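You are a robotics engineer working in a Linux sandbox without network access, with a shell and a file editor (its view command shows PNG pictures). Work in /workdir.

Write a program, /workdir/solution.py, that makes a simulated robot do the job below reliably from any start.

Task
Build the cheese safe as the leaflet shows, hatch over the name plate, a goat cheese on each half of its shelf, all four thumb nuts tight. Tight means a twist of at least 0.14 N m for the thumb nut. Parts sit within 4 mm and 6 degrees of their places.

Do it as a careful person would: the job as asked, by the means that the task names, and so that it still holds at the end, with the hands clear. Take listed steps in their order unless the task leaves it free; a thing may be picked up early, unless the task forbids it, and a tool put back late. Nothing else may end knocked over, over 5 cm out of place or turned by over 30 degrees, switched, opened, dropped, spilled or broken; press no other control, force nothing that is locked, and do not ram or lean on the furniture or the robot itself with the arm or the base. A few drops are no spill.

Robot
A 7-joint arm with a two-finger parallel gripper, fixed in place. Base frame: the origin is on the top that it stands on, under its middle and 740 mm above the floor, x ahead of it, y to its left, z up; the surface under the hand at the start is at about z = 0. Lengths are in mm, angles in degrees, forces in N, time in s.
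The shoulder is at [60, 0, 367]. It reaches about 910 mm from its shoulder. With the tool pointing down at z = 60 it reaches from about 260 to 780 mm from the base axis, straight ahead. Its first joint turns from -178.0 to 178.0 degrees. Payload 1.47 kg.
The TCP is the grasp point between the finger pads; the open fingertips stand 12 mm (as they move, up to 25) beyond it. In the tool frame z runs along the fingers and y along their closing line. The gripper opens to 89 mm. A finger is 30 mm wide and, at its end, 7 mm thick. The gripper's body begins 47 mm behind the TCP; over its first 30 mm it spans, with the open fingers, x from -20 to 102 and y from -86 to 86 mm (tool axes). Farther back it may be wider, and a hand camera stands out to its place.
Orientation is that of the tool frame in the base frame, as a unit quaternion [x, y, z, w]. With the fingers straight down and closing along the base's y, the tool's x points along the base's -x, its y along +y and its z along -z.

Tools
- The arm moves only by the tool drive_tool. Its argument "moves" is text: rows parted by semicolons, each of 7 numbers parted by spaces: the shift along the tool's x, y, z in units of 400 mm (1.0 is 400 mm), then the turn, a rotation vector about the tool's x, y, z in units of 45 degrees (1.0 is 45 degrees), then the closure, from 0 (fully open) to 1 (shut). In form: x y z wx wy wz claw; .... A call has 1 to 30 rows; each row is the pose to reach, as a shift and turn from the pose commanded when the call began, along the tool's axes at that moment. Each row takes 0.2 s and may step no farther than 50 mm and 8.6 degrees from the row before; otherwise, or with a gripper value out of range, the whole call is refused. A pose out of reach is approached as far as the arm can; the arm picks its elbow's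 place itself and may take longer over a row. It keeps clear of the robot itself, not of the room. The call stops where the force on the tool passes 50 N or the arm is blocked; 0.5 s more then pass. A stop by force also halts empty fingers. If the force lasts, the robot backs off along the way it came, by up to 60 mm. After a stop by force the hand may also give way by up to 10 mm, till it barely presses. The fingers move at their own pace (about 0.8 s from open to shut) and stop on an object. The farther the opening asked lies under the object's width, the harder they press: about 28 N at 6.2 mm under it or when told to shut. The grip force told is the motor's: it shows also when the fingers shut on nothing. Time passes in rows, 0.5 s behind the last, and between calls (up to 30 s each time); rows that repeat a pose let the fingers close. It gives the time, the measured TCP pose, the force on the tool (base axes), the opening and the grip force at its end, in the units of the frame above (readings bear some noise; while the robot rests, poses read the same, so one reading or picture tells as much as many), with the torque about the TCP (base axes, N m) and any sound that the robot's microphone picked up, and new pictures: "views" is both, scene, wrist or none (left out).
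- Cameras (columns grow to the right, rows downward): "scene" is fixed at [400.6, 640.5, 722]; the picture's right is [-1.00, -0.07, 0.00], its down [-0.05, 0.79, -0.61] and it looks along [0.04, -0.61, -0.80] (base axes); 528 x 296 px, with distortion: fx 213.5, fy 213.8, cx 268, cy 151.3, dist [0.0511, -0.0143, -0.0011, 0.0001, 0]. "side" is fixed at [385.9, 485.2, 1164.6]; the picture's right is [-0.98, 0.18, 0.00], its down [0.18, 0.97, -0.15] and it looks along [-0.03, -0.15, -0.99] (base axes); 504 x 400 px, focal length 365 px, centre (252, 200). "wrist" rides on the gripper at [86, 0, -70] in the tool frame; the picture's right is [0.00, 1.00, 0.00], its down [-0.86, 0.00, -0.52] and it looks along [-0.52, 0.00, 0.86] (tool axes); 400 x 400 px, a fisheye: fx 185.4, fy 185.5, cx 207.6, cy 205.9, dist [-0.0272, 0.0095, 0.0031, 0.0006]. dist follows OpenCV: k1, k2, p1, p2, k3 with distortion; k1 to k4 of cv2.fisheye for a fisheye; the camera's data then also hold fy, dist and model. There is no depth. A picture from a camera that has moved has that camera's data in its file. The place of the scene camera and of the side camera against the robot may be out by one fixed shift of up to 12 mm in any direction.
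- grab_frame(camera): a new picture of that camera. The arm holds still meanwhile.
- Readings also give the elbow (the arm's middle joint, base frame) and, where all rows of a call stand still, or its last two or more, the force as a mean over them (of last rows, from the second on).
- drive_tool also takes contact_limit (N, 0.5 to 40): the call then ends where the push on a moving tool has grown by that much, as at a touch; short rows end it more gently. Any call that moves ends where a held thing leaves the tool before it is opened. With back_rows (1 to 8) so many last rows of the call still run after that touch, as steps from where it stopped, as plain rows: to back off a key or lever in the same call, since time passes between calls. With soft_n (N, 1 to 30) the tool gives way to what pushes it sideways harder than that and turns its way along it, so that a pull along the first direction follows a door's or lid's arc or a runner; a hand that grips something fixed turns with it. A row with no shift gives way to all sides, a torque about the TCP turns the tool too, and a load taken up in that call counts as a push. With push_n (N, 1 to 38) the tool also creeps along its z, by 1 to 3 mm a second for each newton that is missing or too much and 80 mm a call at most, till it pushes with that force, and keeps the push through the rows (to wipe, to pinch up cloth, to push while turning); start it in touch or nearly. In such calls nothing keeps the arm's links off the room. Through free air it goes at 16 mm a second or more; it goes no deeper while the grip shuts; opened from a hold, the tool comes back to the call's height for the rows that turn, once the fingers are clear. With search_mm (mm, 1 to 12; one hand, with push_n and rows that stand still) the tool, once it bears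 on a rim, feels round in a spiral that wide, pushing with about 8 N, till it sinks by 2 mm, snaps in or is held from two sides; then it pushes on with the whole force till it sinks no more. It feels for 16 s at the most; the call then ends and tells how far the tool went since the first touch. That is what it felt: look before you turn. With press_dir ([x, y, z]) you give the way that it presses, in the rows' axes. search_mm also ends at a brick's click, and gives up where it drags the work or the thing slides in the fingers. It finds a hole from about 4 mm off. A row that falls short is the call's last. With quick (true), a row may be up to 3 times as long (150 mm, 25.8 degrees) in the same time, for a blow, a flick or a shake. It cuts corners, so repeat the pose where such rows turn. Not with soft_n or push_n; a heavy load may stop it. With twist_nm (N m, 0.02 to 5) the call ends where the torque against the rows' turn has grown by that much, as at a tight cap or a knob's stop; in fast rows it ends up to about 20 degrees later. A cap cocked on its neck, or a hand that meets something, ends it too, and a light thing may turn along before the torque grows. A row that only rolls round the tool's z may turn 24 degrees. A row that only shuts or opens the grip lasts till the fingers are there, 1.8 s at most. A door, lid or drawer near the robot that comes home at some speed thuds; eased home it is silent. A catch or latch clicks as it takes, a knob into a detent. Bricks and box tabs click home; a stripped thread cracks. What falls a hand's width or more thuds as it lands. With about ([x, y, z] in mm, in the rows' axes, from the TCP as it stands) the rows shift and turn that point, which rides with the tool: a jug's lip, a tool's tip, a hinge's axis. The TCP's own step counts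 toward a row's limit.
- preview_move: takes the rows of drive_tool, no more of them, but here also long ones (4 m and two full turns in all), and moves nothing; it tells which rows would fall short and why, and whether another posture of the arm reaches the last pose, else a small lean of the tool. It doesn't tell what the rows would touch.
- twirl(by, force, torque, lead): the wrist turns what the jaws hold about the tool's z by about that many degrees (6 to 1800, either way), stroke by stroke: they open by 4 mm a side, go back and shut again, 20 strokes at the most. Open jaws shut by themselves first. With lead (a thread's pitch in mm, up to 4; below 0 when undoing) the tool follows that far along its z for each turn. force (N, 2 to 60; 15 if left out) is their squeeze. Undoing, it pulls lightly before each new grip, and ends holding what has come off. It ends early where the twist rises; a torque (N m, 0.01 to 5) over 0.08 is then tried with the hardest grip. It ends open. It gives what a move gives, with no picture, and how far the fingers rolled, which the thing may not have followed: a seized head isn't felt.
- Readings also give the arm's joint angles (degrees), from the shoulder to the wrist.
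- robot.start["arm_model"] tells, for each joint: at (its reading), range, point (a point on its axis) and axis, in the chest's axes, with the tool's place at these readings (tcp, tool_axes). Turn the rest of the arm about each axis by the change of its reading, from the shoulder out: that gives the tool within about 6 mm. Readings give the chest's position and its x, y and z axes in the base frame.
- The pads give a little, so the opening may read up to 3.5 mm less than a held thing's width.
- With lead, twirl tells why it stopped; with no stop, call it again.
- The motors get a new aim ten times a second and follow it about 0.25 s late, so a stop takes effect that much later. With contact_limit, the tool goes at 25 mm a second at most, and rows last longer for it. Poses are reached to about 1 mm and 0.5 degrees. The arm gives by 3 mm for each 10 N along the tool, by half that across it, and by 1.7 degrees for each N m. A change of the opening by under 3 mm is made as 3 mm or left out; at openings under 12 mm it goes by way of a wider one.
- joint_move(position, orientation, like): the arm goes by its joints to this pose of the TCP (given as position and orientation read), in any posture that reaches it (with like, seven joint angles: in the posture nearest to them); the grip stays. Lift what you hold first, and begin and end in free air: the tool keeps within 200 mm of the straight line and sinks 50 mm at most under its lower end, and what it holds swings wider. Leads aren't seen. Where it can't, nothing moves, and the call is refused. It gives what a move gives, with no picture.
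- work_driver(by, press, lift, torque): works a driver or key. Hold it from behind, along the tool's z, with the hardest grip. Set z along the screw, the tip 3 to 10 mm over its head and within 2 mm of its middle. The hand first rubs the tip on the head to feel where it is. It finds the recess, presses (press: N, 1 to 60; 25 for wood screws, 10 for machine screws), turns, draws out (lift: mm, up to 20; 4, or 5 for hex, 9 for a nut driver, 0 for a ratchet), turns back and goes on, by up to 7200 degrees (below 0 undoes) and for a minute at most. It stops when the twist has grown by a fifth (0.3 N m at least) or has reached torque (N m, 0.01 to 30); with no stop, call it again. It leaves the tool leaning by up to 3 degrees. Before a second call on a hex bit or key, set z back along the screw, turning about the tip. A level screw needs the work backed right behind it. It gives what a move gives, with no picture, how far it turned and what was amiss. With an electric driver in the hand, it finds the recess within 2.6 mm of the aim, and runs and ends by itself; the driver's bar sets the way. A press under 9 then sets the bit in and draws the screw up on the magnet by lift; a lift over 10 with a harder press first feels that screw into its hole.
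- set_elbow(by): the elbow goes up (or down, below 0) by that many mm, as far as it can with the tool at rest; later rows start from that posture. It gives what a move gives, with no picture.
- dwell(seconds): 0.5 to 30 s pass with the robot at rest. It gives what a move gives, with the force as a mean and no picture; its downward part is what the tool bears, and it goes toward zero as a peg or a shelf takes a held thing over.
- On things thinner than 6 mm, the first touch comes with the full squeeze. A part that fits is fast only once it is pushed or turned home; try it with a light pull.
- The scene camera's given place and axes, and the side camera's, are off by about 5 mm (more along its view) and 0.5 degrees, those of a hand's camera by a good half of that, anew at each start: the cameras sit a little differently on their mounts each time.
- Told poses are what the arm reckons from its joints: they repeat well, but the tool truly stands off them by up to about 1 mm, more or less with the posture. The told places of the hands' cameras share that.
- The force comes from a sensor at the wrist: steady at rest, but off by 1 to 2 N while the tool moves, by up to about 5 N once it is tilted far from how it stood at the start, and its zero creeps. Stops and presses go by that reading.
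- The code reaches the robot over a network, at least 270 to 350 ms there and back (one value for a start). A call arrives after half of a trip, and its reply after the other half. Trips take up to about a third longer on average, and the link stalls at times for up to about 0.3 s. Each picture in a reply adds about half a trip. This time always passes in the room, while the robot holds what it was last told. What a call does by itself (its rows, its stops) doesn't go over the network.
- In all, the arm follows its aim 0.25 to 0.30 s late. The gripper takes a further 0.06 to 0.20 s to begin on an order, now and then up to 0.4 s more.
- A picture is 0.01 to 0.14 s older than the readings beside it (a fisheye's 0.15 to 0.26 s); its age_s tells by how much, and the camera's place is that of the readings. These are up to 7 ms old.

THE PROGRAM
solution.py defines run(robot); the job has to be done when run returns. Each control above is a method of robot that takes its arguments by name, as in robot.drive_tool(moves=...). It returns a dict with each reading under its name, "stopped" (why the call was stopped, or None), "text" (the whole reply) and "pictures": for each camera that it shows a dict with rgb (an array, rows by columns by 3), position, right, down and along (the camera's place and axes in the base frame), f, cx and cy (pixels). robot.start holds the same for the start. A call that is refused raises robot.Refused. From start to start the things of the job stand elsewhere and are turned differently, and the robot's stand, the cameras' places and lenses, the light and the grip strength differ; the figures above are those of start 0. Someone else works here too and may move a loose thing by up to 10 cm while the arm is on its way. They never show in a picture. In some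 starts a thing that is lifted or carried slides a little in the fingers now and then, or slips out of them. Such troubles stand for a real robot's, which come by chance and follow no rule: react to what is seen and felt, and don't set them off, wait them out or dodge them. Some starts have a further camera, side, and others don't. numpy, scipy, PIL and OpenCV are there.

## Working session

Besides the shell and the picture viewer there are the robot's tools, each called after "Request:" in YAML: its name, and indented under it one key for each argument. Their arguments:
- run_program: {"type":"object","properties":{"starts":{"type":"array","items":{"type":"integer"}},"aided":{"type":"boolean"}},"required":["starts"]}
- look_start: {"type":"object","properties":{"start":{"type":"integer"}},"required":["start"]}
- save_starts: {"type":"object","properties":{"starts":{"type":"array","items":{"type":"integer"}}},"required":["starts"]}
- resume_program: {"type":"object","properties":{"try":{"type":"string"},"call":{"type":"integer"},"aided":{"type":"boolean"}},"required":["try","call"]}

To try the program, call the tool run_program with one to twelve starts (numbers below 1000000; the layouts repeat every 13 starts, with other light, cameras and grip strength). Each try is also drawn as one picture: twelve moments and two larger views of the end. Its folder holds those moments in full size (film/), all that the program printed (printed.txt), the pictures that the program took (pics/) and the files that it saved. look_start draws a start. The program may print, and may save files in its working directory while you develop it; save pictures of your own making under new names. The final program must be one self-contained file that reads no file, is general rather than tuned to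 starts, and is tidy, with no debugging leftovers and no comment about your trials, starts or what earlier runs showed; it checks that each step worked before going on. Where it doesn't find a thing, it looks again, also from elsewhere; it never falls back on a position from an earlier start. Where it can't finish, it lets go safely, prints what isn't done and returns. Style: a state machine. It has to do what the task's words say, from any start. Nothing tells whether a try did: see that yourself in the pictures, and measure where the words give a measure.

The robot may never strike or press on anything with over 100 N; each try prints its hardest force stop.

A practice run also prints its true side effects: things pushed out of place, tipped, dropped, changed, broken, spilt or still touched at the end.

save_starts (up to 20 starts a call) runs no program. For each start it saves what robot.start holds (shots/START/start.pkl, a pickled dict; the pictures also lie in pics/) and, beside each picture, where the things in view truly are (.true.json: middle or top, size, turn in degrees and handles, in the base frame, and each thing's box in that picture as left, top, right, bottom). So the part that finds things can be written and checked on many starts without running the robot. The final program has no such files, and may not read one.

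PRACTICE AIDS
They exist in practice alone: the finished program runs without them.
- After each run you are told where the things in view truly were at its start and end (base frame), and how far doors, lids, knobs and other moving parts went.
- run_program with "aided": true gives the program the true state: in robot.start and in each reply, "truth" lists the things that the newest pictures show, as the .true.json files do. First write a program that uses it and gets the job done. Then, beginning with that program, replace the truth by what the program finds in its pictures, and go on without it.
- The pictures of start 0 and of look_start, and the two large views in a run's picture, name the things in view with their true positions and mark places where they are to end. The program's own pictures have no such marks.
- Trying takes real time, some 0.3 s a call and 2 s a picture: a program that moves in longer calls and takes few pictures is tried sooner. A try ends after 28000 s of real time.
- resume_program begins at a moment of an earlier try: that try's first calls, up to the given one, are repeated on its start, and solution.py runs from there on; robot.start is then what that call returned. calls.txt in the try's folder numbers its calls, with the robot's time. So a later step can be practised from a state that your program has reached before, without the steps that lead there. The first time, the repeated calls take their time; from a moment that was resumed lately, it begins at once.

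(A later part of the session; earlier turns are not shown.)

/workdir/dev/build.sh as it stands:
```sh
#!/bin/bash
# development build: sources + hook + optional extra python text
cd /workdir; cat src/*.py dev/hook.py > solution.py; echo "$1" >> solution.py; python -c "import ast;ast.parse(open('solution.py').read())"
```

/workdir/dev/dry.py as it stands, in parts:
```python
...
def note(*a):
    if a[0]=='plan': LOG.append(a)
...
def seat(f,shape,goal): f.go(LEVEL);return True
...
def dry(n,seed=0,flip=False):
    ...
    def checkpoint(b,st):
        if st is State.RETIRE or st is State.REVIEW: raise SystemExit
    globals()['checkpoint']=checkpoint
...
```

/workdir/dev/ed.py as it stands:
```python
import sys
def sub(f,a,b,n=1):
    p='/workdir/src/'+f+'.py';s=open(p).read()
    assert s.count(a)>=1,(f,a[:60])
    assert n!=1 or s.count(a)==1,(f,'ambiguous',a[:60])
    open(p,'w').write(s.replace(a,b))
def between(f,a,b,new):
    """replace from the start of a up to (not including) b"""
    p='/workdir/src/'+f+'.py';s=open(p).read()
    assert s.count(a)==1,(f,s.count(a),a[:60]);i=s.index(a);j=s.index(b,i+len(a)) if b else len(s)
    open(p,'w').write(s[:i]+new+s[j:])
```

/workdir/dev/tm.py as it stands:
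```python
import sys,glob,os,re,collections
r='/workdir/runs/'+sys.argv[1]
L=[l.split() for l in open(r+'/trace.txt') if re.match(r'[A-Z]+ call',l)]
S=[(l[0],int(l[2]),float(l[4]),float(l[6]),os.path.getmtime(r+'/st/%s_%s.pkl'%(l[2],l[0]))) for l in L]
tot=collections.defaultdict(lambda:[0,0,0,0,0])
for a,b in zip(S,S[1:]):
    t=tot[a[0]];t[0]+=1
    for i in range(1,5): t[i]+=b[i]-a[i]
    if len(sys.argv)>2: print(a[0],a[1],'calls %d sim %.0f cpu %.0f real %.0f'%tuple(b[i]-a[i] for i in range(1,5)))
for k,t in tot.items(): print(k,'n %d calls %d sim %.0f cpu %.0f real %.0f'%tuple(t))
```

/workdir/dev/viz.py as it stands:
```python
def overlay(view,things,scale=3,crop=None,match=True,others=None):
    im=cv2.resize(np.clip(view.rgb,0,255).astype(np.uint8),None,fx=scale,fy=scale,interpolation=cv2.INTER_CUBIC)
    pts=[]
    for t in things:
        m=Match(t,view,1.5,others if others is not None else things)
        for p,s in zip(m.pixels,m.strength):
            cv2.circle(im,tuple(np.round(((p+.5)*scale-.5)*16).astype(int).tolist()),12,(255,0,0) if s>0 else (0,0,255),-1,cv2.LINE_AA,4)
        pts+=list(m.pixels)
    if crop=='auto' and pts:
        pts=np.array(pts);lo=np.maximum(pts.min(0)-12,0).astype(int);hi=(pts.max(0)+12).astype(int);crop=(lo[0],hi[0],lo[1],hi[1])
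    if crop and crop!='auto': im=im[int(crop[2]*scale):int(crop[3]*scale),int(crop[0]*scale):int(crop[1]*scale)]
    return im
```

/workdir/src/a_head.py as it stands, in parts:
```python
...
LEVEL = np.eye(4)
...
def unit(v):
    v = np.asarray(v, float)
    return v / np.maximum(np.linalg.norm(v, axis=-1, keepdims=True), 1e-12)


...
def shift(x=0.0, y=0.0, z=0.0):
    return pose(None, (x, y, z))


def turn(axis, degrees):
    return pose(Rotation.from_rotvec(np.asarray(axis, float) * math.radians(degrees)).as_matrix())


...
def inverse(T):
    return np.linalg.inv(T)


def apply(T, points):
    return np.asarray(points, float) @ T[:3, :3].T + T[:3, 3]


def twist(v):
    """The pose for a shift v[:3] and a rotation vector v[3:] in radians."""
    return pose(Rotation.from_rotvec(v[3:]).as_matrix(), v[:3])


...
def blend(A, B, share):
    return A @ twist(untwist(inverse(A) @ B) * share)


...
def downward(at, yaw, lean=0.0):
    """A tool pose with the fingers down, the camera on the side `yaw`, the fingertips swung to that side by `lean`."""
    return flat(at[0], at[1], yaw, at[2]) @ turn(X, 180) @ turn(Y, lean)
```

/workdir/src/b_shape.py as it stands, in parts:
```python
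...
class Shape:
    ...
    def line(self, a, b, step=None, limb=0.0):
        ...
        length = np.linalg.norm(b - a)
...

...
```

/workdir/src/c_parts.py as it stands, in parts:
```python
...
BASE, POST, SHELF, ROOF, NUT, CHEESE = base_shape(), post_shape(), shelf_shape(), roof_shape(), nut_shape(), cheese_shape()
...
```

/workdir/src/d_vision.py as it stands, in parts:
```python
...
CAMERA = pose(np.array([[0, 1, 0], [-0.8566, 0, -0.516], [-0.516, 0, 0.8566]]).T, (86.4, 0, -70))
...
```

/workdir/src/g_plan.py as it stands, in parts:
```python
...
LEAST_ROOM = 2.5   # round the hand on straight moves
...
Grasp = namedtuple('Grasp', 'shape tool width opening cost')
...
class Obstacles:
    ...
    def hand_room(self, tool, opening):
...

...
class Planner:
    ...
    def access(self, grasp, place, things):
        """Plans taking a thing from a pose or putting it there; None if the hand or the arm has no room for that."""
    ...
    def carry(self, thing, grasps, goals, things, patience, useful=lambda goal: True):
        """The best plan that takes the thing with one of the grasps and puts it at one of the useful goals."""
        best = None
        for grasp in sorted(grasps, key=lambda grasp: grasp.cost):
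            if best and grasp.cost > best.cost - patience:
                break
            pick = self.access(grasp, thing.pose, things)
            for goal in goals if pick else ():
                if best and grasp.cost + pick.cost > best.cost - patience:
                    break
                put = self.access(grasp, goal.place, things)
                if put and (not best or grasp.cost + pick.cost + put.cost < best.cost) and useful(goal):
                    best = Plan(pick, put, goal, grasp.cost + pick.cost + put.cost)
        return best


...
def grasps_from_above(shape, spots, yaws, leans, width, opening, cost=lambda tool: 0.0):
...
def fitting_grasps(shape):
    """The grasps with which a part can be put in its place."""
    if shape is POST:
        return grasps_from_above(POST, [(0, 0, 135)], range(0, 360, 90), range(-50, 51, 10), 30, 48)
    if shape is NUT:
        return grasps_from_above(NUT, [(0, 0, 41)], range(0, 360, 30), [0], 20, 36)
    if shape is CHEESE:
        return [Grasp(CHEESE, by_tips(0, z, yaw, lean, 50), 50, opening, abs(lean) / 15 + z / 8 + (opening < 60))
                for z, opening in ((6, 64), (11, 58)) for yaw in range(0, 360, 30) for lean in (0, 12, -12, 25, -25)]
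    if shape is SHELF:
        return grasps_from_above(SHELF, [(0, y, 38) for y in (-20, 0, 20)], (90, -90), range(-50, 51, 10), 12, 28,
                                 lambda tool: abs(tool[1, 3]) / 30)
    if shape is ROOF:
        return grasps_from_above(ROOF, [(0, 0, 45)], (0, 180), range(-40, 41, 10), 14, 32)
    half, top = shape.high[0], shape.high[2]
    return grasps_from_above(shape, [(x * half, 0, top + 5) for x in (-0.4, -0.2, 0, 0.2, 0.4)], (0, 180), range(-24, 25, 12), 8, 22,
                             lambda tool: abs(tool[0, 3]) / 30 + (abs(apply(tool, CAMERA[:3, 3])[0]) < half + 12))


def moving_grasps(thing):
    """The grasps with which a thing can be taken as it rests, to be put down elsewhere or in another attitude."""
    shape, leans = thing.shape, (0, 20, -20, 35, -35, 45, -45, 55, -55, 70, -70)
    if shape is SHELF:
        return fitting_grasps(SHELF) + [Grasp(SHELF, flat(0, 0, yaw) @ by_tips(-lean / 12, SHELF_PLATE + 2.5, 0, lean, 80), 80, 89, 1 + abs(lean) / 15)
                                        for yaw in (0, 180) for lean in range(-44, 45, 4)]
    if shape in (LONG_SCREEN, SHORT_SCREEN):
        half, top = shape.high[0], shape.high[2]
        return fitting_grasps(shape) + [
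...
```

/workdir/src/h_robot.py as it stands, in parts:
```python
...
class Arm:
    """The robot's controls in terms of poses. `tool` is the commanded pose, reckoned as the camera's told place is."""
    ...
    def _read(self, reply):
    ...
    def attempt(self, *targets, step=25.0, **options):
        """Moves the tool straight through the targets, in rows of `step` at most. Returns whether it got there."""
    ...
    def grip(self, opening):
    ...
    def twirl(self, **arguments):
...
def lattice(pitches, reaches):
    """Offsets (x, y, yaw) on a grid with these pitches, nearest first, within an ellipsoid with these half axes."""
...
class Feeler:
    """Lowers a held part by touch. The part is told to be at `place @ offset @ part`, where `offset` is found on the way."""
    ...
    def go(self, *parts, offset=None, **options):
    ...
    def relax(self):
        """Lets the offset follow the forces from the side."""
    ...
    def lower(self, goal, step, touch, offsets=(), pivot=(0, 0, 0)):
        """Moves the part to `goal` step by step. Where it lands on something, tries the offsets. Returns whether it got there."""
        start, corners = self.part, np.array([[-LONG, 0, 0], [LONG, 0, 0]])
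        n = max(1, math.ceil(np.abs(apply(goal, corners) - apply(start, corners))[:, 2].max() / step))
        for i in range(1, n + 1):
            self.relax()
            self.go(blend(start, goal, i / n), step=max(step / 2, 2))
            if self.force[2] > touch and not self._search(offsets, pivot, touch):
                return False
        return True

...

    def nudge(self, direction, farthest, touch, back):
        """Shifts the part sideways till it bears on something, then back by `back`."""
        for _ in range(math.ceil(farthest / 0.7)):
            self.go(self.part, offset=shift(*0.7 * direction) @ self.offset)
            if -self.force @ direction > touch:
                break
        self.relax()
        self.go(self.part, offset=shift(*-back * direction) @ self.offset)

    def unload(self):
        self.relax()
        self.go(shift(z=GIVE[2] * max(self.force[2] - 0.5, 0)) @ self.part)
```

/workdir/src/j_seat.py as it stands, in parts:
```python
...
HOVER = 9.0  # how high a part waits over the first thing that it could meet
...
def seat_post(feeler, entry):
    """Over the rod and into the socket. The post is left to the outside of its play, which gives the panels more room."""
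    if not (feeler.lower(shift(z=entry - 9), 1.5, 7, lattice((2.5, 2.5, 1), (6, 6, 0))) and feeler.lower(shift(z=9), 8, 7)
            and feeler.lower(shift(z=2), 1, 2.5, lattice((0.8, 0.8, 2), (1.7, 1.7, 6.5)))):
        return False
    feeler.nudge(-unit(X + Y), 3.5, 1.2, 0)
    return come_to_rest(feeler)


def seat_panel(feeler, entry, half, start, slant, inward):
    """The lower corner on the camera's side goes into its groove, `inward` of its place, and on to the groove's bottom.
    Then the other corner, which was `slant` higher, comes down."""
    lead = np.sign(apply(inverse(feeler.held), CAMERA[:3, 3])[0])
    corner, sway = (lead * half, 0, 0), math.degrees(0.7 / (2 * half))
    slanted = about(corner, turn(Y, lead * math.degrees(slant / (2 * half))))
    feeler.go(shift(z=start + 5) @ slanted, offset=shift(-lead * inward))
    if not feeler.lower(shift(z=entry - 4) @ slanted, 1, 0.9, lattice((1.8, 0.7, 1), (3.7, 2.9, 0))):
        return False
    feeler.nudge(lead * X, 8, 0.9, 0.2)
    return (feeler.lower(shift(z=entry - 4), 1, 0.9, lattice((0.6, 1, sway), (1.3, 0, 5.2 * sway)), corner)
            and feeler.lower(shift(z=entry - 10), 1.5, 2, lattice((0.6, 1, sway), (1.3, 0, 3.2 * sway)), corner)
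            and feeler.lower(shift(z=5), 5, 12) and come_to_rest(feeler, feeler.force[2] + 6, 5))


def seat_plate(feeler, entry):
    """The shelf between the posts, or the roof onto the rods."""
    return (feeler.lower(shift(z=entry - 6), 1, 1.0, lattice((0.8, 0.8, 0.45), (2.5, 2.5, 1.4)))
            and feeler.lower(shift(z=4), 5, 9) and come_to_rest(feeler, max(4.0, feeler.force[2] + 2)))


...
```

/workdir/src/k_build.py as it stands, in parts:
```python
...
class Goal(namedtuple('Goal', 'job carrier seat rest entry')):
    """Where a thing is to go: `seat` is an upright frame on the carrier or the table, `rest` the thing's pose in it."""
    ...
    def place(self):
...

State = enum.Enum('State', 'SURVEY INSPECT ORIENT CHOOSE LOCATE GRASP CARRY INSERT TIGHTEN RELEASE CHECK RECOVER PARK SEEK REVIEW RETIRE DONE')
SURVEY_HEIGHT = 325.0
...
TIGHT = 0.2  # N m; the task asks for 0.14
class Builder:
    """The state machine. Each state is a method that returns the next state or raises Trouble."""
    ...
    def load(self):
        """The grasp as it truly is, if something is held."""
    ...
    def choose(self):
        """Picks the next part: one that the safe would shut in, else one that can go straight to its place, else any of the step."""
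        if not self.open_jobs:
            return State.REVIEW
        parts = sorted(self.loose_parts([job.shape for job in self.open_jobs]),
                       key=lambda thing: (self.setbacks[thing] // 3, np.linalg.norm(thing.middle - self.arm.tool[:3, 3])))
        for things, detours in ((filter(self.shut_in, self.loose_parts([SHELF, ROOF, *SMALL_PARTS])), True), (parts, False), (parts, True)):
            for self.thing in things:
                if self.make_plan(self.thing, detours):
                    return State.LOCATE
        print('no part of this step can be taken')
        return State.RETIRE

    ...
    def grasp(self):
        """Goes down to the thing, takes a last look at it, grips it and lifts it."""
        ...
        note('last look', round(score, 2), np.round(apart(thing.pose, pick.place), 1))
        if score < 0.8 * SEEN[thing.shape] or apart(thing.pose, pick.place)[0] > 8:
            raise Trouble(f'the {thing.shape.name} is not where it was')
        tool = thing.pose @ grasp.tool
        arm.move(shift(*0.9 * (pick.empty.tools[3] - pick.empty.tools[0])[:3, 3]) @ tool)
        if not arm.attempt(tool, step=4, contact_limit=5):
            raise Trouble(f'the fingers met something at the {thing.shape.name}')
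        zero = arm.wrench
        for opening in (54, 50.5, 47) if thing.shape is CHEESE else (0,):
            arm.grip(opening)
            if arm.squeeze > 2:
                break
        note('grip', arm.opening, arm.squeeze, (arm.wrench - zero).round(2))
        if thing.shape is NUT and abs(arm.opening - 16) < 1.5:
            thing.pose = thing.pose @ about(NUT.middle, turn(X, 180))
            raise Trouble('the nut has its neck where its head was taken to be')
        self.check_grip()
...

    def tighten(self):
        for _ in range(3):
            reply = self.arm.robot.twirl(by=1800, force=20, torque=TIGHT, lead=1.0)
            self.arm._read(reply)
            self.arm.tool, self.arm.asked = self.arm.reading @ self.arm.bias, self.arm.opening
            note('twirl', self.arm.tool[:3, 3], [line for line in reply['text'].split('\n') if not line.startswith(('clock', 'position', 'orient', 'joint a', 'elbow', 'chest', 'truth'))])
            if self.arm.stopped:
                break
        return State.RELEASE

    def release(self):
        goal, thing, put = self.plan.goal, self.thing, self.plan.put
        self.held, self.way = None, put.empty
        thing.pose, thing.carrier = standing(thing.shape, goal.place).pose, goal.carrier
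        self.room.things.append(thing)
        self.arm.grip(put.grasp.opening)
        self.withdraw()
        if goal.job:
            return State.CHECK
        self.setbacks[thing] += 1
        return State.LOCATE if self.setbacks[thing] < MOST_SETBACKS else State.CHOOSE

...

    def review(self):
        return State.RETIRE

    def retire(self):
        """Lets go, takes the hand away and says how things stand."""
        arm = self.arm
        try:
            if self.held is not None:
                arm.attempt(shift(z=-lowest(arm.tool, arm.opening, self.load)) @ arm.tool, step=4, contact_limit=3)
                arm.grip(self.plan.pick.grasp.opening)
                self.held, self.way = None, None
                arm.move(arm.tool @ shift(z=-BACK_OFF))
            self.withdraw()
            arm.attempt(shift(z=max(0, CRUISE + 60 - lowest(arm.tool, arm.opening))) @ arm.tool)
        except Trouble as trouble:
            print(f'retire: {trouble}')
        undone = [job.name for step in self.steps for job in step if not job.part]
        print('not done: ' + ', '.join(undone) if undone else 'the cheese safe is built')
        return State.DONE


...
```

```bash
cd /workdir && python - <<'E'
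exec(open('dev/ed.py').read())
between('g_plan',"""    half, top = shape.high[0], shape.high[2]
    return grasps_from_above(shape, [(x * half""","def moving_grasps","""    half, top, grasps = shape.high[0], shape.high[2], []
    for x, up, lean in itertools.product(range(-20, int(0.55 * half), 10), (5, 10), range(-24, 31, 6)):
        tool = downward((x, 0, top + up), 0, lean)
        cost = abs(lean) / 20 + abs(x) / 35 + (up - 5) / 6 + (apply(tool, CAMERA[:3, 3])[0] < half + 12)
        grasps += [Grasp(shape, mirror @ tool, 8, 22, cost) for mirror in shape.mirrors]
    return grasps


""")
sub('g_plan',"""            pick = self.access(grasp, thing.pose, things)
            for goal in goals if pick else ():""","""            pick = (any(things.hand_room(goal.place @ grasp.tool, grasp.opening) > LEAST_ROOM for goal in goals)
                    and self.access(grasp, thing.pose, things))
            for goal in goals if pick else ():""")
E
(OMP_NUM_THREADS=1 timeout 570 python dev/dry.py 1 8 0 5 > /tmp/a.txt 2>&1 & OMP_NUM_THREADS=1 timeout 570 python dev/dry.py 3 6 11 12 > /tmp/b.txt 2>&1; wait); cat /tmp/a.txt /tmp/b.txt
```

```text
no part of this step can be taken
1 cpu 146 >post11.4 post1.1 post2.1 >post3.8 post2.7 >post3.4 post9.7 shor3.3 shor6.4 long7.6 shel1.9 chee3.8 chee3.9 shor0.7 shor1.4 >long1.3 long1.7 roof1.0 >nut4.1 >nut6.6 nut0.3 >nut4.1 >nut6.6 nut0.8 >nut3.9 >nut3.9 nut1.4 LEFT ['back left nut']
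8 cpu 92 post1.1 post1.2 post1.3 post2.9 shor2.8 shor3.7 long4.1 >shel4.5 shel1.6 chee2.0 chee2.3 shor0.6 shor0.3 >long1.3 long0.8 roof0.2 >nut4.6 nut0.0 >nut4.2 >nut4.0 nut0.3 >nut4.2 >nut4.8 nut0.4 >nut5.0 nut1.6 hatc1.6 LEFT []
0 cpu 49 post7.6 post3.6 post5.1 post1.1 shor2.8 shor3.5 long3.6 shel6.0 chee3.9 chee2.2 shor0.4 shor0.8 >long1.3 long0.7 roof0.0 >nut4.7 nut0.0 >nut4.0 nut0.1 >nut4.8 nut0.3 >nut5.3 nut0.8 hatc2.5 LEFT []
5 cpu 65 post3.7 post3.8 post2.9 >post4.2 post1.1 shor2.8 shor5.0 long3.7 shel1.8 chee2.5 chee2.2 shor0.6 shor1.0 >long1.3 long0.8 roof0.0 >nut4.3 >nut4.7 nut0.1 >nut4.3 nut0.3 >nut5.1 nut0.3 >nut3.9 nut1.6 hatc1.6 LEFT []
3 cpu 91 post1.1 post1.5 post3.2 >post2.3 post4.6 shor2.9 shor6.2 long3.5 shel1.2 chee3.4 chee3.0 shor0.3 shor1.4 >long1.9 long0.6 roof0.5 >nut4.9 nut0.8 >nut4.6 nut0.2 >nut4.4 nut1.4 >nut4.8 nut4.0 hatc1.9 LEFT []
6 cpu 59 post1.1 post1.6 >post4.8 post1.1 >post1.5 post1.5 shor2.5 shor2.6 long3.3 shel2.7 chee2.1 chee1.7 shor0.2 shor0.2 >long1.5 long0.4 roof0.2 >nut5.3 nut0.0 >nut6.0 nut0.5 >nut3.7 nut0.6 >nut9.2 nut0.7 hatc1.6 LEFT []
11 cpu 67 post2.6 post1.1 post1.2 post2.4 shor2.6 shor3.5 long3.2 >shel3.6 shel1.9 chee1.9 chee1.7 shor0.3 shor0.4 >long1.3 long0.5 roof0.0 >nut5.4 nut0.0 >nut4.4 >nut4.8 nut0.3 >nut4.2 nut0.3 >nut4.2 nut1.7 hatc1.3 LEFT []
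12 cpu 75 post2.4 post1.1 post1.1 >post2.7 post1.7 shor2.6 shor3.1 long3.4 shel2.4 chee3.3 chee2.5 shor0.2 shor0.4 >long1.8 long0.5 roof0.4 >nut4.2 >nut3.9 nut0.3 >nut3.7 nut0.0 >nut4.2 >nut5.5 nut0.7 >nut4.6 nut0.2 hatc1.6 LEFT []
```

View /workdir/v/a.png

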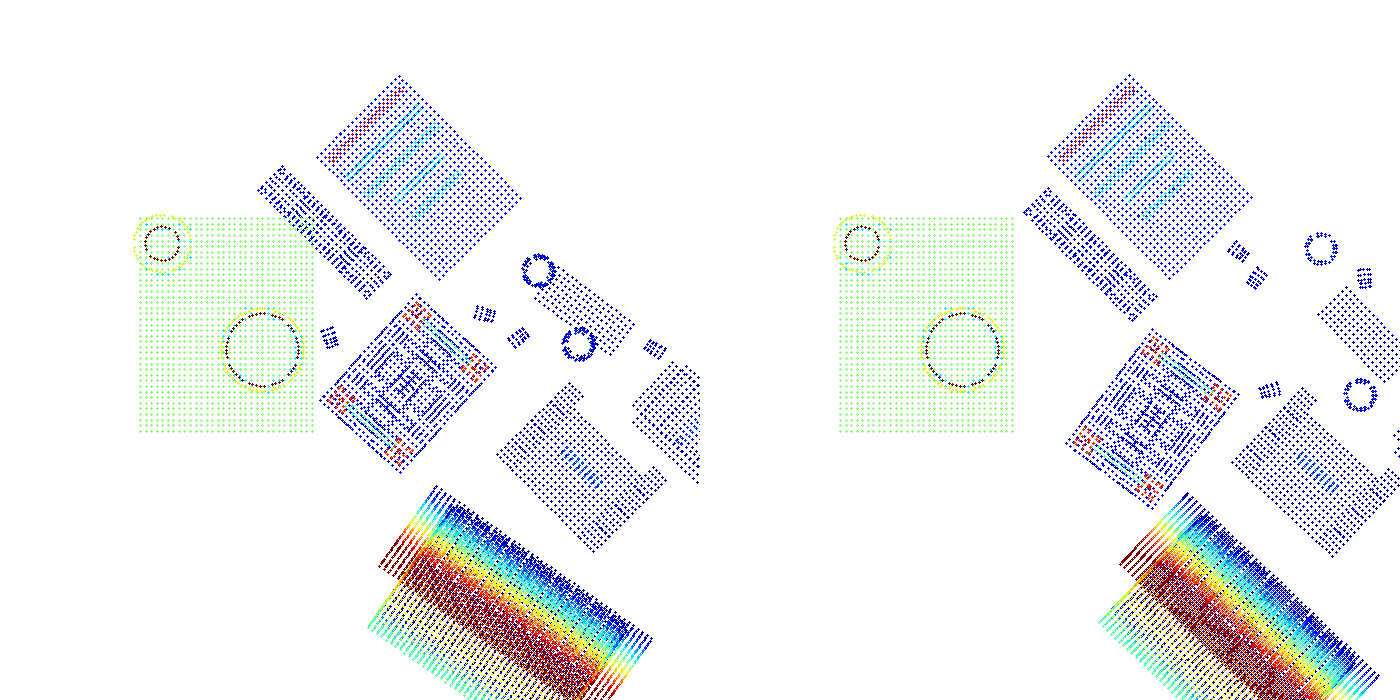

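```bash
cd /workdir; python dev/tm.py 021_start12; grep -v '^  \[.*\] \(leads\|fixture\)' runs/021_start12/trace.txt | sed -n '60,175p' | cut -c1-190
```

```text
SURVEY n 3 calls 179 sim 221 cpu 34 real 411
INSPECT n 13 calls 59 sim 133 cpu 9 real 206
ORIENT n 3 calls 34 sim 57 cpu 3 real 94
CHOOSE n 10 calls 0 sim 0 cpu 63 real 64
LOCATE n 10 calls 60 sim 144 cpu 51 real 273
GRASP n 10 calls 117 sim 262 cpu 3 real 474
CARRY n 10 calls 65 sim 114 cpu 7 real 294
INSERT n 10 calls 443 sim 523 cpu 1 real 1645
RELEASE n 10 calls 20 sim 36 cpu 0 real 79
CHECK n 9 calls 9 sim 0 cpu 2 real 12
INSERT call 294 t 450 cpu 49
  [340] rest True -0.4 (1.6 -0.3 5.7)
  [340] seat True height -0.4 (1.88 3.45 0.03 0.85 -0.17 -0) (1.6 -0.3 5.7)
RELEASE call 341 t 506 cpu 49
CHECK call 343 t 509 cpu 49
  [344] placed post 0.83 (-0.03 -0.58 -0.01 -0.29 0.02 -0.19)
CHOOSE call 344 t 509 cpu 49
LOCATE call 344 t 509 cpu 50
  [349] refind post 0.75 (555.2 213.2 72.6) (0.9 0.1)
  [349] plan post front left post cost 1.1 (0 0 135 180 0 0) (528 -38 20)
GRASP call 349 t 518 cpu 52
  [354] last look 0.83 (0.5 0.7)
  [357] look open 0.77 (-0.46 -0.04 0.05 -0.22 0.38 0.14) tool (-0.37 0.03 -0.31 -0.14 -0.05 -0.03)
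  [358] grip 30 24.2 (-0.9 -0.5 0.5 0.09 -0.12 0)
  [359] look shut 0.72 (-1.08 -0.33 0.39 -0.48 0.62 -0.26) tool (-0.38 -0.09 -0.52 -0.13 -0.06 -0.02)
CARRY call 361 t 541 cpu 52
  [365] in hand 0.78 (-0.09 -0.06 0.49 -0.1 0.4 0.4) 30 (0.78 0.62 0.78 0.68 0.44 0.64 0.43 0.56 0.64)
  [365] carrier 0.8 (0.1 -0.89 -0.09 -0.05 -0.06 0.09)
  [367] in hand 0.78 (-0.23 -0.09 0.56 -0.25 0.46 0.34) 30 (0.78 0.53 0.78 0.69 0.47 0.66 0.49 0.59 0.64)
  [367] carrier 0.82 (-0.15 0.01 -0.06 -0.07 -0.02 -0.01)
INSERT call 368 t 554 cpu 53
  [413] rest True 0.5 (1.4 1.3 5.2)
  [413] seat True height 0.5 (-1.8 -0.84 0.04 -0.47 0.13 -2) (1.4 1.3 5.2)
RELEASE call 414 t 609 cpu 53
CHECK call 416 t 612 cpu 53
  [417] placed post 0.76 (0.59 0.18 0.74 -0.02 0.04 -1.2)
CHOOSE call 417 t 612 cpu 53
LOCATE call 417 t 612 cpu 55
  [425] refind post 0.75 (17.6 257.7 72.5) (0.6 0.1)
  [425] plan post back left post cost 2.4 (0 0 135 -122.05 122.05 10.68) (440 -125 20)
GRASP call 425 t 628 cpu 57
  [429] last look 0.89 (0.4 0.2)
  [432] look open 0.85 (-0.53 0.13 0.37 -0.03 0.33 0.16) tool (-0.1 0.37 0.15 0.12 0.17 -0.18)
  [433] grip 30 24.1 (0.1 0.2 0 -0.01 0.01 0)
  [434] look shut 0.84 (-0.56 -0.04 0.37 -0.22 0.38 0.02) tool (-0.06 0.25 0.04 0.15 0.17 -0.18)
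CARRY call 436 t 650 cpu 58
  [440] in hand 0.77 (-1 -0.33 0.72 -0.17 0.43 0.31) 30 (0.77 0.44 0.77 0.48 0.35 0.48 0.23 0.77 0.41)
  [440] carrier 0.75 (-0.23 -1.06 -0.54 -0.08 0.16 0.12)
  [442] in hand 0.78 (-0.99 -0.38 0.74 -0.21 0.44 0.23) 30 (0.78 0.78 0.78 0.49 0.27 0.47 0.25 0.78 0.47)
  [442] carrier 0.74 (0 -0.21 -0.07 0.06 0.02 -0.23)
INSERT call 443 t 661 cpu 58
  [489] rest True 1.7 (-0.1 1 3)
  [489] seat True height 1.7 (-1.57 -1.13 -0.13 -0.13 -0.13 2) (-0.1 1 3)
RELEASE call 490 t 718 cpu 58
CHECK call 492 t 721 cpu 58
  [493] placed post 0.89 (-0.41 -0.45 -0.43 -0.25 0.1 1.96)
CHOOSE call 493 t 721 cpu 59
LOCATE call 493 t 721 cpu 73
  [500] refind post 0.8 (70.1 322 14.9) (1.4 1)
  [500] plan post None cost 2.2 (-0 -17.67 130.64 -83.74 -83.74 -58.63) (80 440 0)
GRASP call 500 t 748 cpu 86
  [505] last look 0.89 (0.3 1)
  [508] look open 0.82 (-0.7 0.08 1.06 0.13 0.25 0.08) tool (0.14 -0.06 0.07 -0.07 0.02 -0.03)
  [509] grip 30 23.9 (0 -0.1 0 0.05 -0.01 0)
  [510] look shut 0.81 (-0.98 -0.11 1.53 0.16 -0.41 0.05) tool (0.11 -0.07 -0.07 -0.06 0.05 -0.04)
CARRY call 512 t 782 cpu 87
  [515] in hand 0.73 (-1.03 0.08 1.34 0.24 -1.07 0.03) 30 (0.71 0.71 0.73 0.72 0.49 0.32 0.28 0.66 0.36)
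  [517] in hand 0.72 (-1.48 0.12 2.04 0.18 -0.63 0.04) 30 (0.72 0.72 0.72 0.72 0.6 0.72 0.27 0.72 0.26)
INSERT call 518 t 795 cpu 87
  [528] rest True -1.7 (0.5 -0.3 3.7)
  [528] seat True height -1.7 (0.67 0.57 -0.11 0.23 -0.27 -0.09) (0.5 -0.3 3.7)
RELEASE call 529 t 807 cpu 87
LOCATE call 531 t 811 cpu 87
  [537] refind post 0.77 (80.6 440.9 72.6) (1.2 0.2)
  [537] plan post back right post cost 1.8 (0 0 135 0 180 0) (314 2 18)
GRASP call 537 t 820 cpu 89
  [542] last look 0.9 (0.3 0.2)
  [545] look open 0.86 (-1.03 0.04 0.59 0.03 0.55 -0.19) tool (0.41 -0.45 0.16 -0.14 -0.13 0.19)
  [546] grip 30 24 (0.2 0 0.3 0 0 -0.01)
  [547] look shut 0.86 (-1.81 -0.33 1 -0.06 0.92 0.18) tool (0.44 -0.36 0.04 -0.1 -0.14 0.19)
CARRY call 549 t 845 cpu 89
  [553] in hand 0.81 (-0.91 0.08 0.35 -0.02 0.68 0.24) 30 (0.8 0.81 0.81 0.55 0.32 0.55 0.27 0.72 0.43)
  [553] carrier 0.75 (0.65 -0.51 0.57 0.1 -0.29 -0.2)
  [555] in hand 0.83 (-0.94 0.06 0.37 0.01 0.66 0.4) 30 (0.83 0.83 0.83 0.55 0.4 0.55 0.3 0.83 0.46)
  [555] carrier 0.78 (0.2 0.18 0.57 0.05 -0.13 -0.06)
INSERT call 556 t 858 cpu 90
  [601] rest True 0 (-0.3 0.1 3.5)
  [601] seat True height 0.0 (2.82 -1.21 0.04 -0.42 -0.79 -0.01) (-0.3 0.1 3.5)
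RELEASE call 602 t 912 cpu 90
CHECK call 604 t 916 cpu 90
  [605] placed post 0.78 (0.16 -0.07 -1.12 0.01 0.23 0.02)
CHOOSE call 605 t 916 cpu 90
LOCATE call 605 t 916 cpu 95
  [611] refind rack 0.91 (345 326.1 13.8) (0.5 0.3)
  [611] plan short screen lower left screen cost 4.6 (20.24 0 71 179.01 0 18.82) (483 -81 26)
GRASP call 611 t 930 cpu 100
  [615] last look 0.9 (0.6 0.3)
  [618] look open 0.79 (-0.51 0.28 0.01 -0.34 -0.94 -0.7) tool (-0.08 -0.12 -0.41 -0.06 -0.05 -0.13)
  [619] grip 8 24.3 (0 0.2 0.1 -0.01 0 0)
  [620] look shut 0.58 (-0.07 -0.17 0.09 0.06 0.39 -0.2) tool (-0.05 -0.13 -0.49 -0.04 -0.05 -0.13)
CARRY call 622 t 954 cpu 100
  [625] in hand 0.73 (0.09 0.02 -0.68 -0.3 0.07 -0.06) 8 (0.73 0.72 0.73 0.67 0.54 0.6 0.46 0.72 0.54)
  [625] carrier 0.82 (-1.16 -0.26 -0.74 0.08 0.21 -0.01)
  [627] in hand 0.72 (0.35 0.05 -1.15 -0.44 -0.08 -0.05) 8 (0.7 0.69 0.72 0.68 0.55 0.58 0.57 0.54 0.56)
  [627] carrier 0.83 (-0.12 0.23 0.21 0 -0.02 -0.12)
INSERT call 628 t 964 cpu 101
  [696] rest True 0.8 (0.5 -2.9 7.7)
  [696] seat True height 0.8 (-1.48 -0.1 0.44 0.13 0.89 -0) (0.5 -2.9 7.7)
RELEASE call 697 t 1045 cpu 101
CHECK call 699 t 1049 cpu 101
  [700] placed short screen 0.85 (0.67 0 -0.31 -0.35 0.12 0.63)
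CHOOSE call 700 t 1049 cpu 102
LOCATE call 700 t 1049 cpu 106
  [705] refind rack 0.9 (345 325.8 13.9) (0.3 0.2)
  [705] plan short screen lower right screen cost 4.9 (20.24 0 71 179.01 0 18.82) (358 45 26)
GRASP call 705 t 1062 cpu 111
  [709] last look 0.9 (0.4 0.4)
  [712] look open 0.82 (-0.49 0.18 -0.3 0.14 -0.85 -0.36) tool (0.56 -0.49 0.07 0.18 0.09 0.1)
  [713] grip 8 24.1 (0.1 -0.1 0.1 -0.01 -0.03 -0.01)
  [714] look shut 0.63 (-0.31 -0.36 -0.14 -0.02 -0.11 -0.43) tool (0.5 -0.41 0.06 0.16 0.1 0.11)
CARRY call 716 t 1086 cpu 111
  [719] in hand 0.63 (-0.63 0.07 -1.73 -0.45 0.18 -0.04) 8 (0.63 0.47 0.63 0.41 0.42 0.54 0.44 0.58 0.33)
  [719] carrier 0.82 (0.1 -0.05 -1.11 -0.06 0.14 0.17)
  [721] in hand 0.67 (-0.79 0.13 -1.35 -0.37 0.2 0.01) 8 (0.66 0.66 0.66 0.64 0.59 0.56 0.51 0.67 0.54)
  [721] carrier 0.82 (-0.19 -0.36 -0.02 -0.12 0.09 0.02)
INSERT call 722 t 1096 cpu 112
```

```bash
cd /workdir && grep -n -A22 'plan cheese' runs/021_start12/trace.txt | cut -c1-160 | head -40; python - <<'E'
import pickle,glob
for r in sorted(glob.glob('/workdir/runs/0[01]*/log.pkl'))+['/workdir/runs/021_start12/log.pkl']:
    try: L=pickle.load(open(r,'rb'))
    except Exception as e: continue
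    if not isinstance(L,tuple): continue
    for c,n,kw,d in L[0]:
        if isinstance(d,dict) and 'opening' in d and 44<d['opening']<57 and n=='drive_tool':
            g=float(kw['moves'].split(';')[-1].split()[-1])
            if 'start12' in r and c>900: print(r[14:26],c,round(88.9*(1-g),1),d['opening'],d['finger_force'],d['force'])
E
grep -rn 'finger_force\|opening' runs/013_start2/printed.txt | head -20; python - <<'E'
import json,glob
for n in range(13):
    for f in glob.glob('/workdir/shots/%d/pics/*scene*.true.json'%n):
        T=json.load(open(f)); T=T if isinstance(T,list) else T.get('things',T)
        print(n,[(t['name'],t.get('size')) for t in T if 'cheese' in t['name'] and 'board' not in t['name']][:2])
E
```

```text
234:  [956] plan cheese left cheese cost 3.4 (0 0 25 180 0 0) (452 -51 100)
235-GRASP call 956 t 1431 cpu 153
236-  [960] last look 0.8 (1.2 4.2)
237-  [963] look open 0.61 (0.05 -0.22 0.75 -0.48 0.87 -0) tool (-0.03 -0.4 0.18 0.2 0.12 -0.23)
238-  [966] grip 49.6 6 (0 -0.3 0.3 0.02 0.01 0)
239-  [967] look shut 0.7 (-0.16 -0.39 0.66 -0.23 0.47 -0) tool (-0.1 -0.46 -0.05 0.21 0.11 -0.24)
240-CARRY call 969 t 1466 cpu 153
241-  [972] in hand 0.62 (-0.36 -0.16 0.81 -0.14 1.07 -0) 49.6 (0.62 0.59 0.59 0.58 0.57 0.48 0.5 0.42 0.51)
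242-  [972] carrier 0.82 (0.5 -0.57 -0.42 0.01 -0.08 0.13)
243-  [974] in hand 0.44 (-0.2 -0.15 0.72 -0.23 1.03 0) 49.6 (0.44 0.42 0.42 0.43 0.41 0.35 0.36 0.3 0.05)
244-  [974] carrier 0.69 (-0.73 0.26 -0.37 0.03 0.16 0.08)
245-INSERT call 975 t 1478 cpu 154
246-  [982] seat True height 0.4 (-0.02 -0 0 -0 0.04 -0) (0.7 0.1 2.1)
247-RELEASE call 983 t 1486 cpu 154
248-CHECK call 985 t 1490 cpu 154
249-  [986] placed cheese 0.64 (0.18 -0.93 0.08 0.09 -0.06 0)
250-CHOOSE call 986 t 1490 cpu 154
251-no part of this step can be taken
252-RETIRE call 986 t 1490 cpu 173
253-not done: right cheese, upper back screen, upper left screen, upper right screen, roof, front left nut, front right nut, back right nut, back left nut, hatc
021_start12/ 964 54.0 54.4 0.1 [-1.8, -0.3, 0.3]
021_start12/ 965 50.5 50.4 0.1 [-1.9, -0.3, 0.4]
021_start12/ 966 47.0 49.6 6.0 [-2.0, -0.4, 0.6]
021_start12/ 968 47.0 49.6 5.8 [-2.0, -0.4, 0.8]
021_start12/ 969 47.0 49.6 6.3 [-1.6, -0.1, -0.4]
021_start12/ 973 47.0 49.6 5.9 [-1.7, -0.5, -0.1]
021_start12/ 975 47.0 49.6 5.9 [-1.5, -0.3, -0.3]
021_start12/ 976 47.0 49.6 5.5 [-1.6, -0.4, -0.4]
021_start12/ 977 47.0 49.6 6.0 [-1.7, -0.2, -0.5]
021_start12/ 978 47.0 49.6 6.0 [-1.7, -0.3, -0.6]
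021_start12/ 979 47.0 49.6 5.9 [-1.7, -0.2, -0.3]
021_start12/ 980 47.0 49.6 6.3 [-1.7, -0.3, -0.5]
021_start12/ 981 47.0 49.6 5.3 [-1.7, -0.1, 0.0]
021_start12/ 982 47.0 49.6 5.7 [-2.1, 0.1, 1.8]
021_start12/ 983 47.0 49.6 6.0 [-1.8, 0.3, 2.0]
0 [('goat cheese', [50.0, 50.0, 30.0]), ('goat cheese', [50.0, 50.0, 30.0])]
1 [('goat cheese', [50.0, 50.0, 30.0]), ('goat cheese', [50.0, 50.0, 30.0])]
2 [('goat cheese', [50.0, 50.0, 30.0]), ('goat cheese', [50.0, 50.0, 30.0])]
3 [('goat cheese', [50.0, 50.0, 30.0]), ('goat cheese', [50.0, 50.0, 30.0])]
4 [('goat cheese', [50.0, 50.0, 30.0]), ('goat cheese', [50.0, 50.0, 30.0])]
5 [('goat cheese', [50.0, 50.0, 30.0]), ('goat cheese', [50.0, 50.0, 30.0])]
6 [('goat cheese', [50.0, 50.0, 30.0]), ('goat cheese', [50.0, 50.0, 30.0])]
7 [('goat cheese', [50.0, 50.0, 30.0]), ('goat cheese', [50.0, 50.0, 30.0])]
8 [('goat cheese', [50.0, 50.0, 30.0]), ('goat cheese', [50.0, 50.0, 30.0])]
9 [('goat cheese', [50.0, 50.0, 30.0]), ('goat cheese', [50.0, 50.0, 30.0])]
10 [('goat cheese', [50.0, 50.0, 30.0]), ('goat cheese', [50.0, 50.0, 30.0])]
11 [('goat cheese', [50.0, 50.0, 30.0]), ('goat cheese', [50.0, 50.0, 30.0])]
12 [('goat cheese', [50.0, 50.0, 30.0]), ('goat cheese', [50.0, 50.0, 30.0])]
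```

```bash
cd /workdir && python - <<'E'
exec(open('dev/ed.py').read())
sub('k_build',"(54, 50.5, 47) if thing.shape is CHEESE","(54.6, 51.4, 48.2) if thing.shape is CHEESE")
sub('h_robot',"""            self.go(blend(start, goal, i / n), step=max(step / 2, 2))
""","""            self.go(blend(start, goal, i / n), **({'step': 5, 'contact_limit': touch} if step > 5 else {'step': 2}))
""")
between('h_robot',"    def nudge(","    def unload","""    def nudge(self, direction, farthest, step, touch, back):
        \"\"\"Shifts the part sideways till it bears on something, then back by `back`.\"\"\"
        for _ in range(math.ceil(farthest / step)):
            self.go(self.part, offset=shift(*step * direction) @ self.offset)
            if -self.force @ direction > touch:
                break
        self.relax()
        self.go(self.part, offset=shift(*-back * direction) @ self.offset)

""")
sub('j_seat',"feeler.lower(shift(z=entry - 9), 1.5, 7, lattice((2.5, 2.5, 1), (6, 6, 0))) and feeler.lower(shift(z=9), 8, 7)","feeler.lower(shift(z=entry - 9), 2.6, 7, lattice((2.5, 2.5, 1), (6, 6, 0))) and feeler.lower(shift(z=8.5), 25, 12)")
sub('j_seat',"feeler.lower(shift(z=2), 1, 2.5,","feeler.lower(shift(z=2), 1.3, 2.5,")
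sub('j_seat',"feeler.nudge(-unit(X + Y), 3.5, 1.2, 0)","feeler.nudge(-unit(X + Y), 3.5, 1.2, 1.2, 0)")
sub('j_seat',"feeler.nudge(lead * X, 8, 0.9, 0.2)","feeler.nudge(lead * X, 8, 1.0, 0.9, 0.2)")
sub('j_seat',"feeler.lower(shift(z=entry - 4), 1, 0.9, lattice((0.6, 1, sway)","feeler.lower(shift(z=entry - 4), 1.3, 0.9, lattice((0.6, 1, sway)")
sub('j_seat',"feeler.lower(shift(z=entry - 10), 1.5, 2,","feeler.lower(shift(z=entry - 10), 2, 2,")
sub('j_seat',"feeler.lower(shift(z=5), 5, 12)","feeler.lower(shift(z=4), 13, 12)")
sub('j_seat',"feeler.lower(shift(z=4), 5, 9)","feeler.lower(shift(z=3), 11, 9)")
between('k_build',"    def tighten(self):","    def release",'''    def tighten(self):
        """Runs the nut down its rod, then feels whether it takes the twist."""
        arm = self.arm
        for _ in range(4):
            reply = arm.robot.twirl(by=1800, force=20, torque=TIGHT, lead=1.0)
            arm._read(reply)
            arm.tool, arm.asked = arm.reading @ arm.bias, arm.opening
            note('twirl', arm.tool[:3, 3], arm.posture, [line for line in reply['text'].split('\\n') if not line.startswith(('clock', 'position', 'orient', 'joint a', 'elbow', 'chest', 'truth'))])
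            if arm.stopped or '180' not in reply['text'].split('clock')[0] and arm.tool[2, 3] < self.plan.goal.place[2, 3] + 42.5:
                break
        arm.grip(0)
        zero = arm.wrench
        for i in range(4):
            arm.attempt(arm.tool @ turn(Z, 1.5), step=1)
            note('twist', arm.opening, arm.squeeze, (arm.wrench - zero).round(3))
            if abs((arm.wrench - zero)[5]) > 0.17:
                break
        return State.RELEASE

''')
sub('k_build',"""        if not self.open_jobs:
            return State.REVIEW""","""        if not self.open_jobs:
            return State.RETIRE""")
between('k_build',"    def review(self):","    def retire","")
sub('k_build'," SEEK REVIEW RETIRE"," SEEK RETIRE")
E
sed -i 's/ or st is State.REVIEW//' dev/dry.py
cat >> dev/hook.py <<'E'
def skipping():
    _choose = Builder.choose
    def choose(s):
        st = _choose(s)
        if st is State.RETIRE and s.open_jobs:
            for j in s.open_jobs: j.part = True; print('skipped', j.name)
            return State.CHOOSE
        return st
    Builder.choose = choose
def only(*keep):
    global leaflet_steps
    _steps = leaflet_steps
    leaflet_steps = lambda: [s for i, s in enumerate(_steps()) if i in keep]
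E
cat > dev/smoke.py <<'E'
# offline smoke test of the seat routines and tighten with a fake arm
exec(open('/workdir/dev/common.py').read())
class FA:
    wrench=np.zeros(6);tool=downward((400,0,200),0);n=0
    def move(s,*T,**o): s.tool=T[-1];s.n+=1;s.wrench=np.r_[0,0,max(0,-(s.tool@held)[2,3])/0.3,0,0,0]
    deflection=Arm.deflection
for st in leaflet_steps():
    j=st[0];g=fitting_grasps(j.shape)[0];held=inverse(g.tool);a=FA();a.tool=shift(400,0,j.entry+HOVER)@g.tool
    f=Feeler(a,held,shift(400));print(j.name,seat(f,j.shape,Goal(j,1,j.seat,LEVEL,j.entry)),a.n)
E
python dev/smoke.py 2>&1 | grep -v '\[0\]'; OMP_NUM_THREADS=1 python dev/replay.py 022_start28 | tail -3; python -m pyflakes <(cat src/*.py) 2>&1 | grep -v "'note'\|'vp'\|'checkpoint'" | head
```

```text
front left post True 26
lower back screen True 47
shelf True 25
left cheese True 7
upper back screen True 43
roof True 21
front left nut True 25
hatch True 80
  [0] leads cheese ((0.5 (661 -52 19)) (0.39 (733 48 19)) (0.1 (888 668 19)) (0.06 (231 673 19)) (0.06 (741 498 19)))
  [0] leads nut ((0.3 (448 136 10)) (0.33 (613 16 10)) (0.3 (576 158 10)) (0.25 (586 223 10)) (0.05 (-87 -524 10)) (0.12 (798 -529 10)) (0.07 (-87 -164 10)))
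  [0] facing (0.36 0.01)
python3.13: No module named pyflakes
```

```bash
cd /workdir && dev/build.sh "skipping(); only(0,5,6,7)" && python -c "
import solution as s
print(len(s.leaflet_steps()))"
```

```text
4
```

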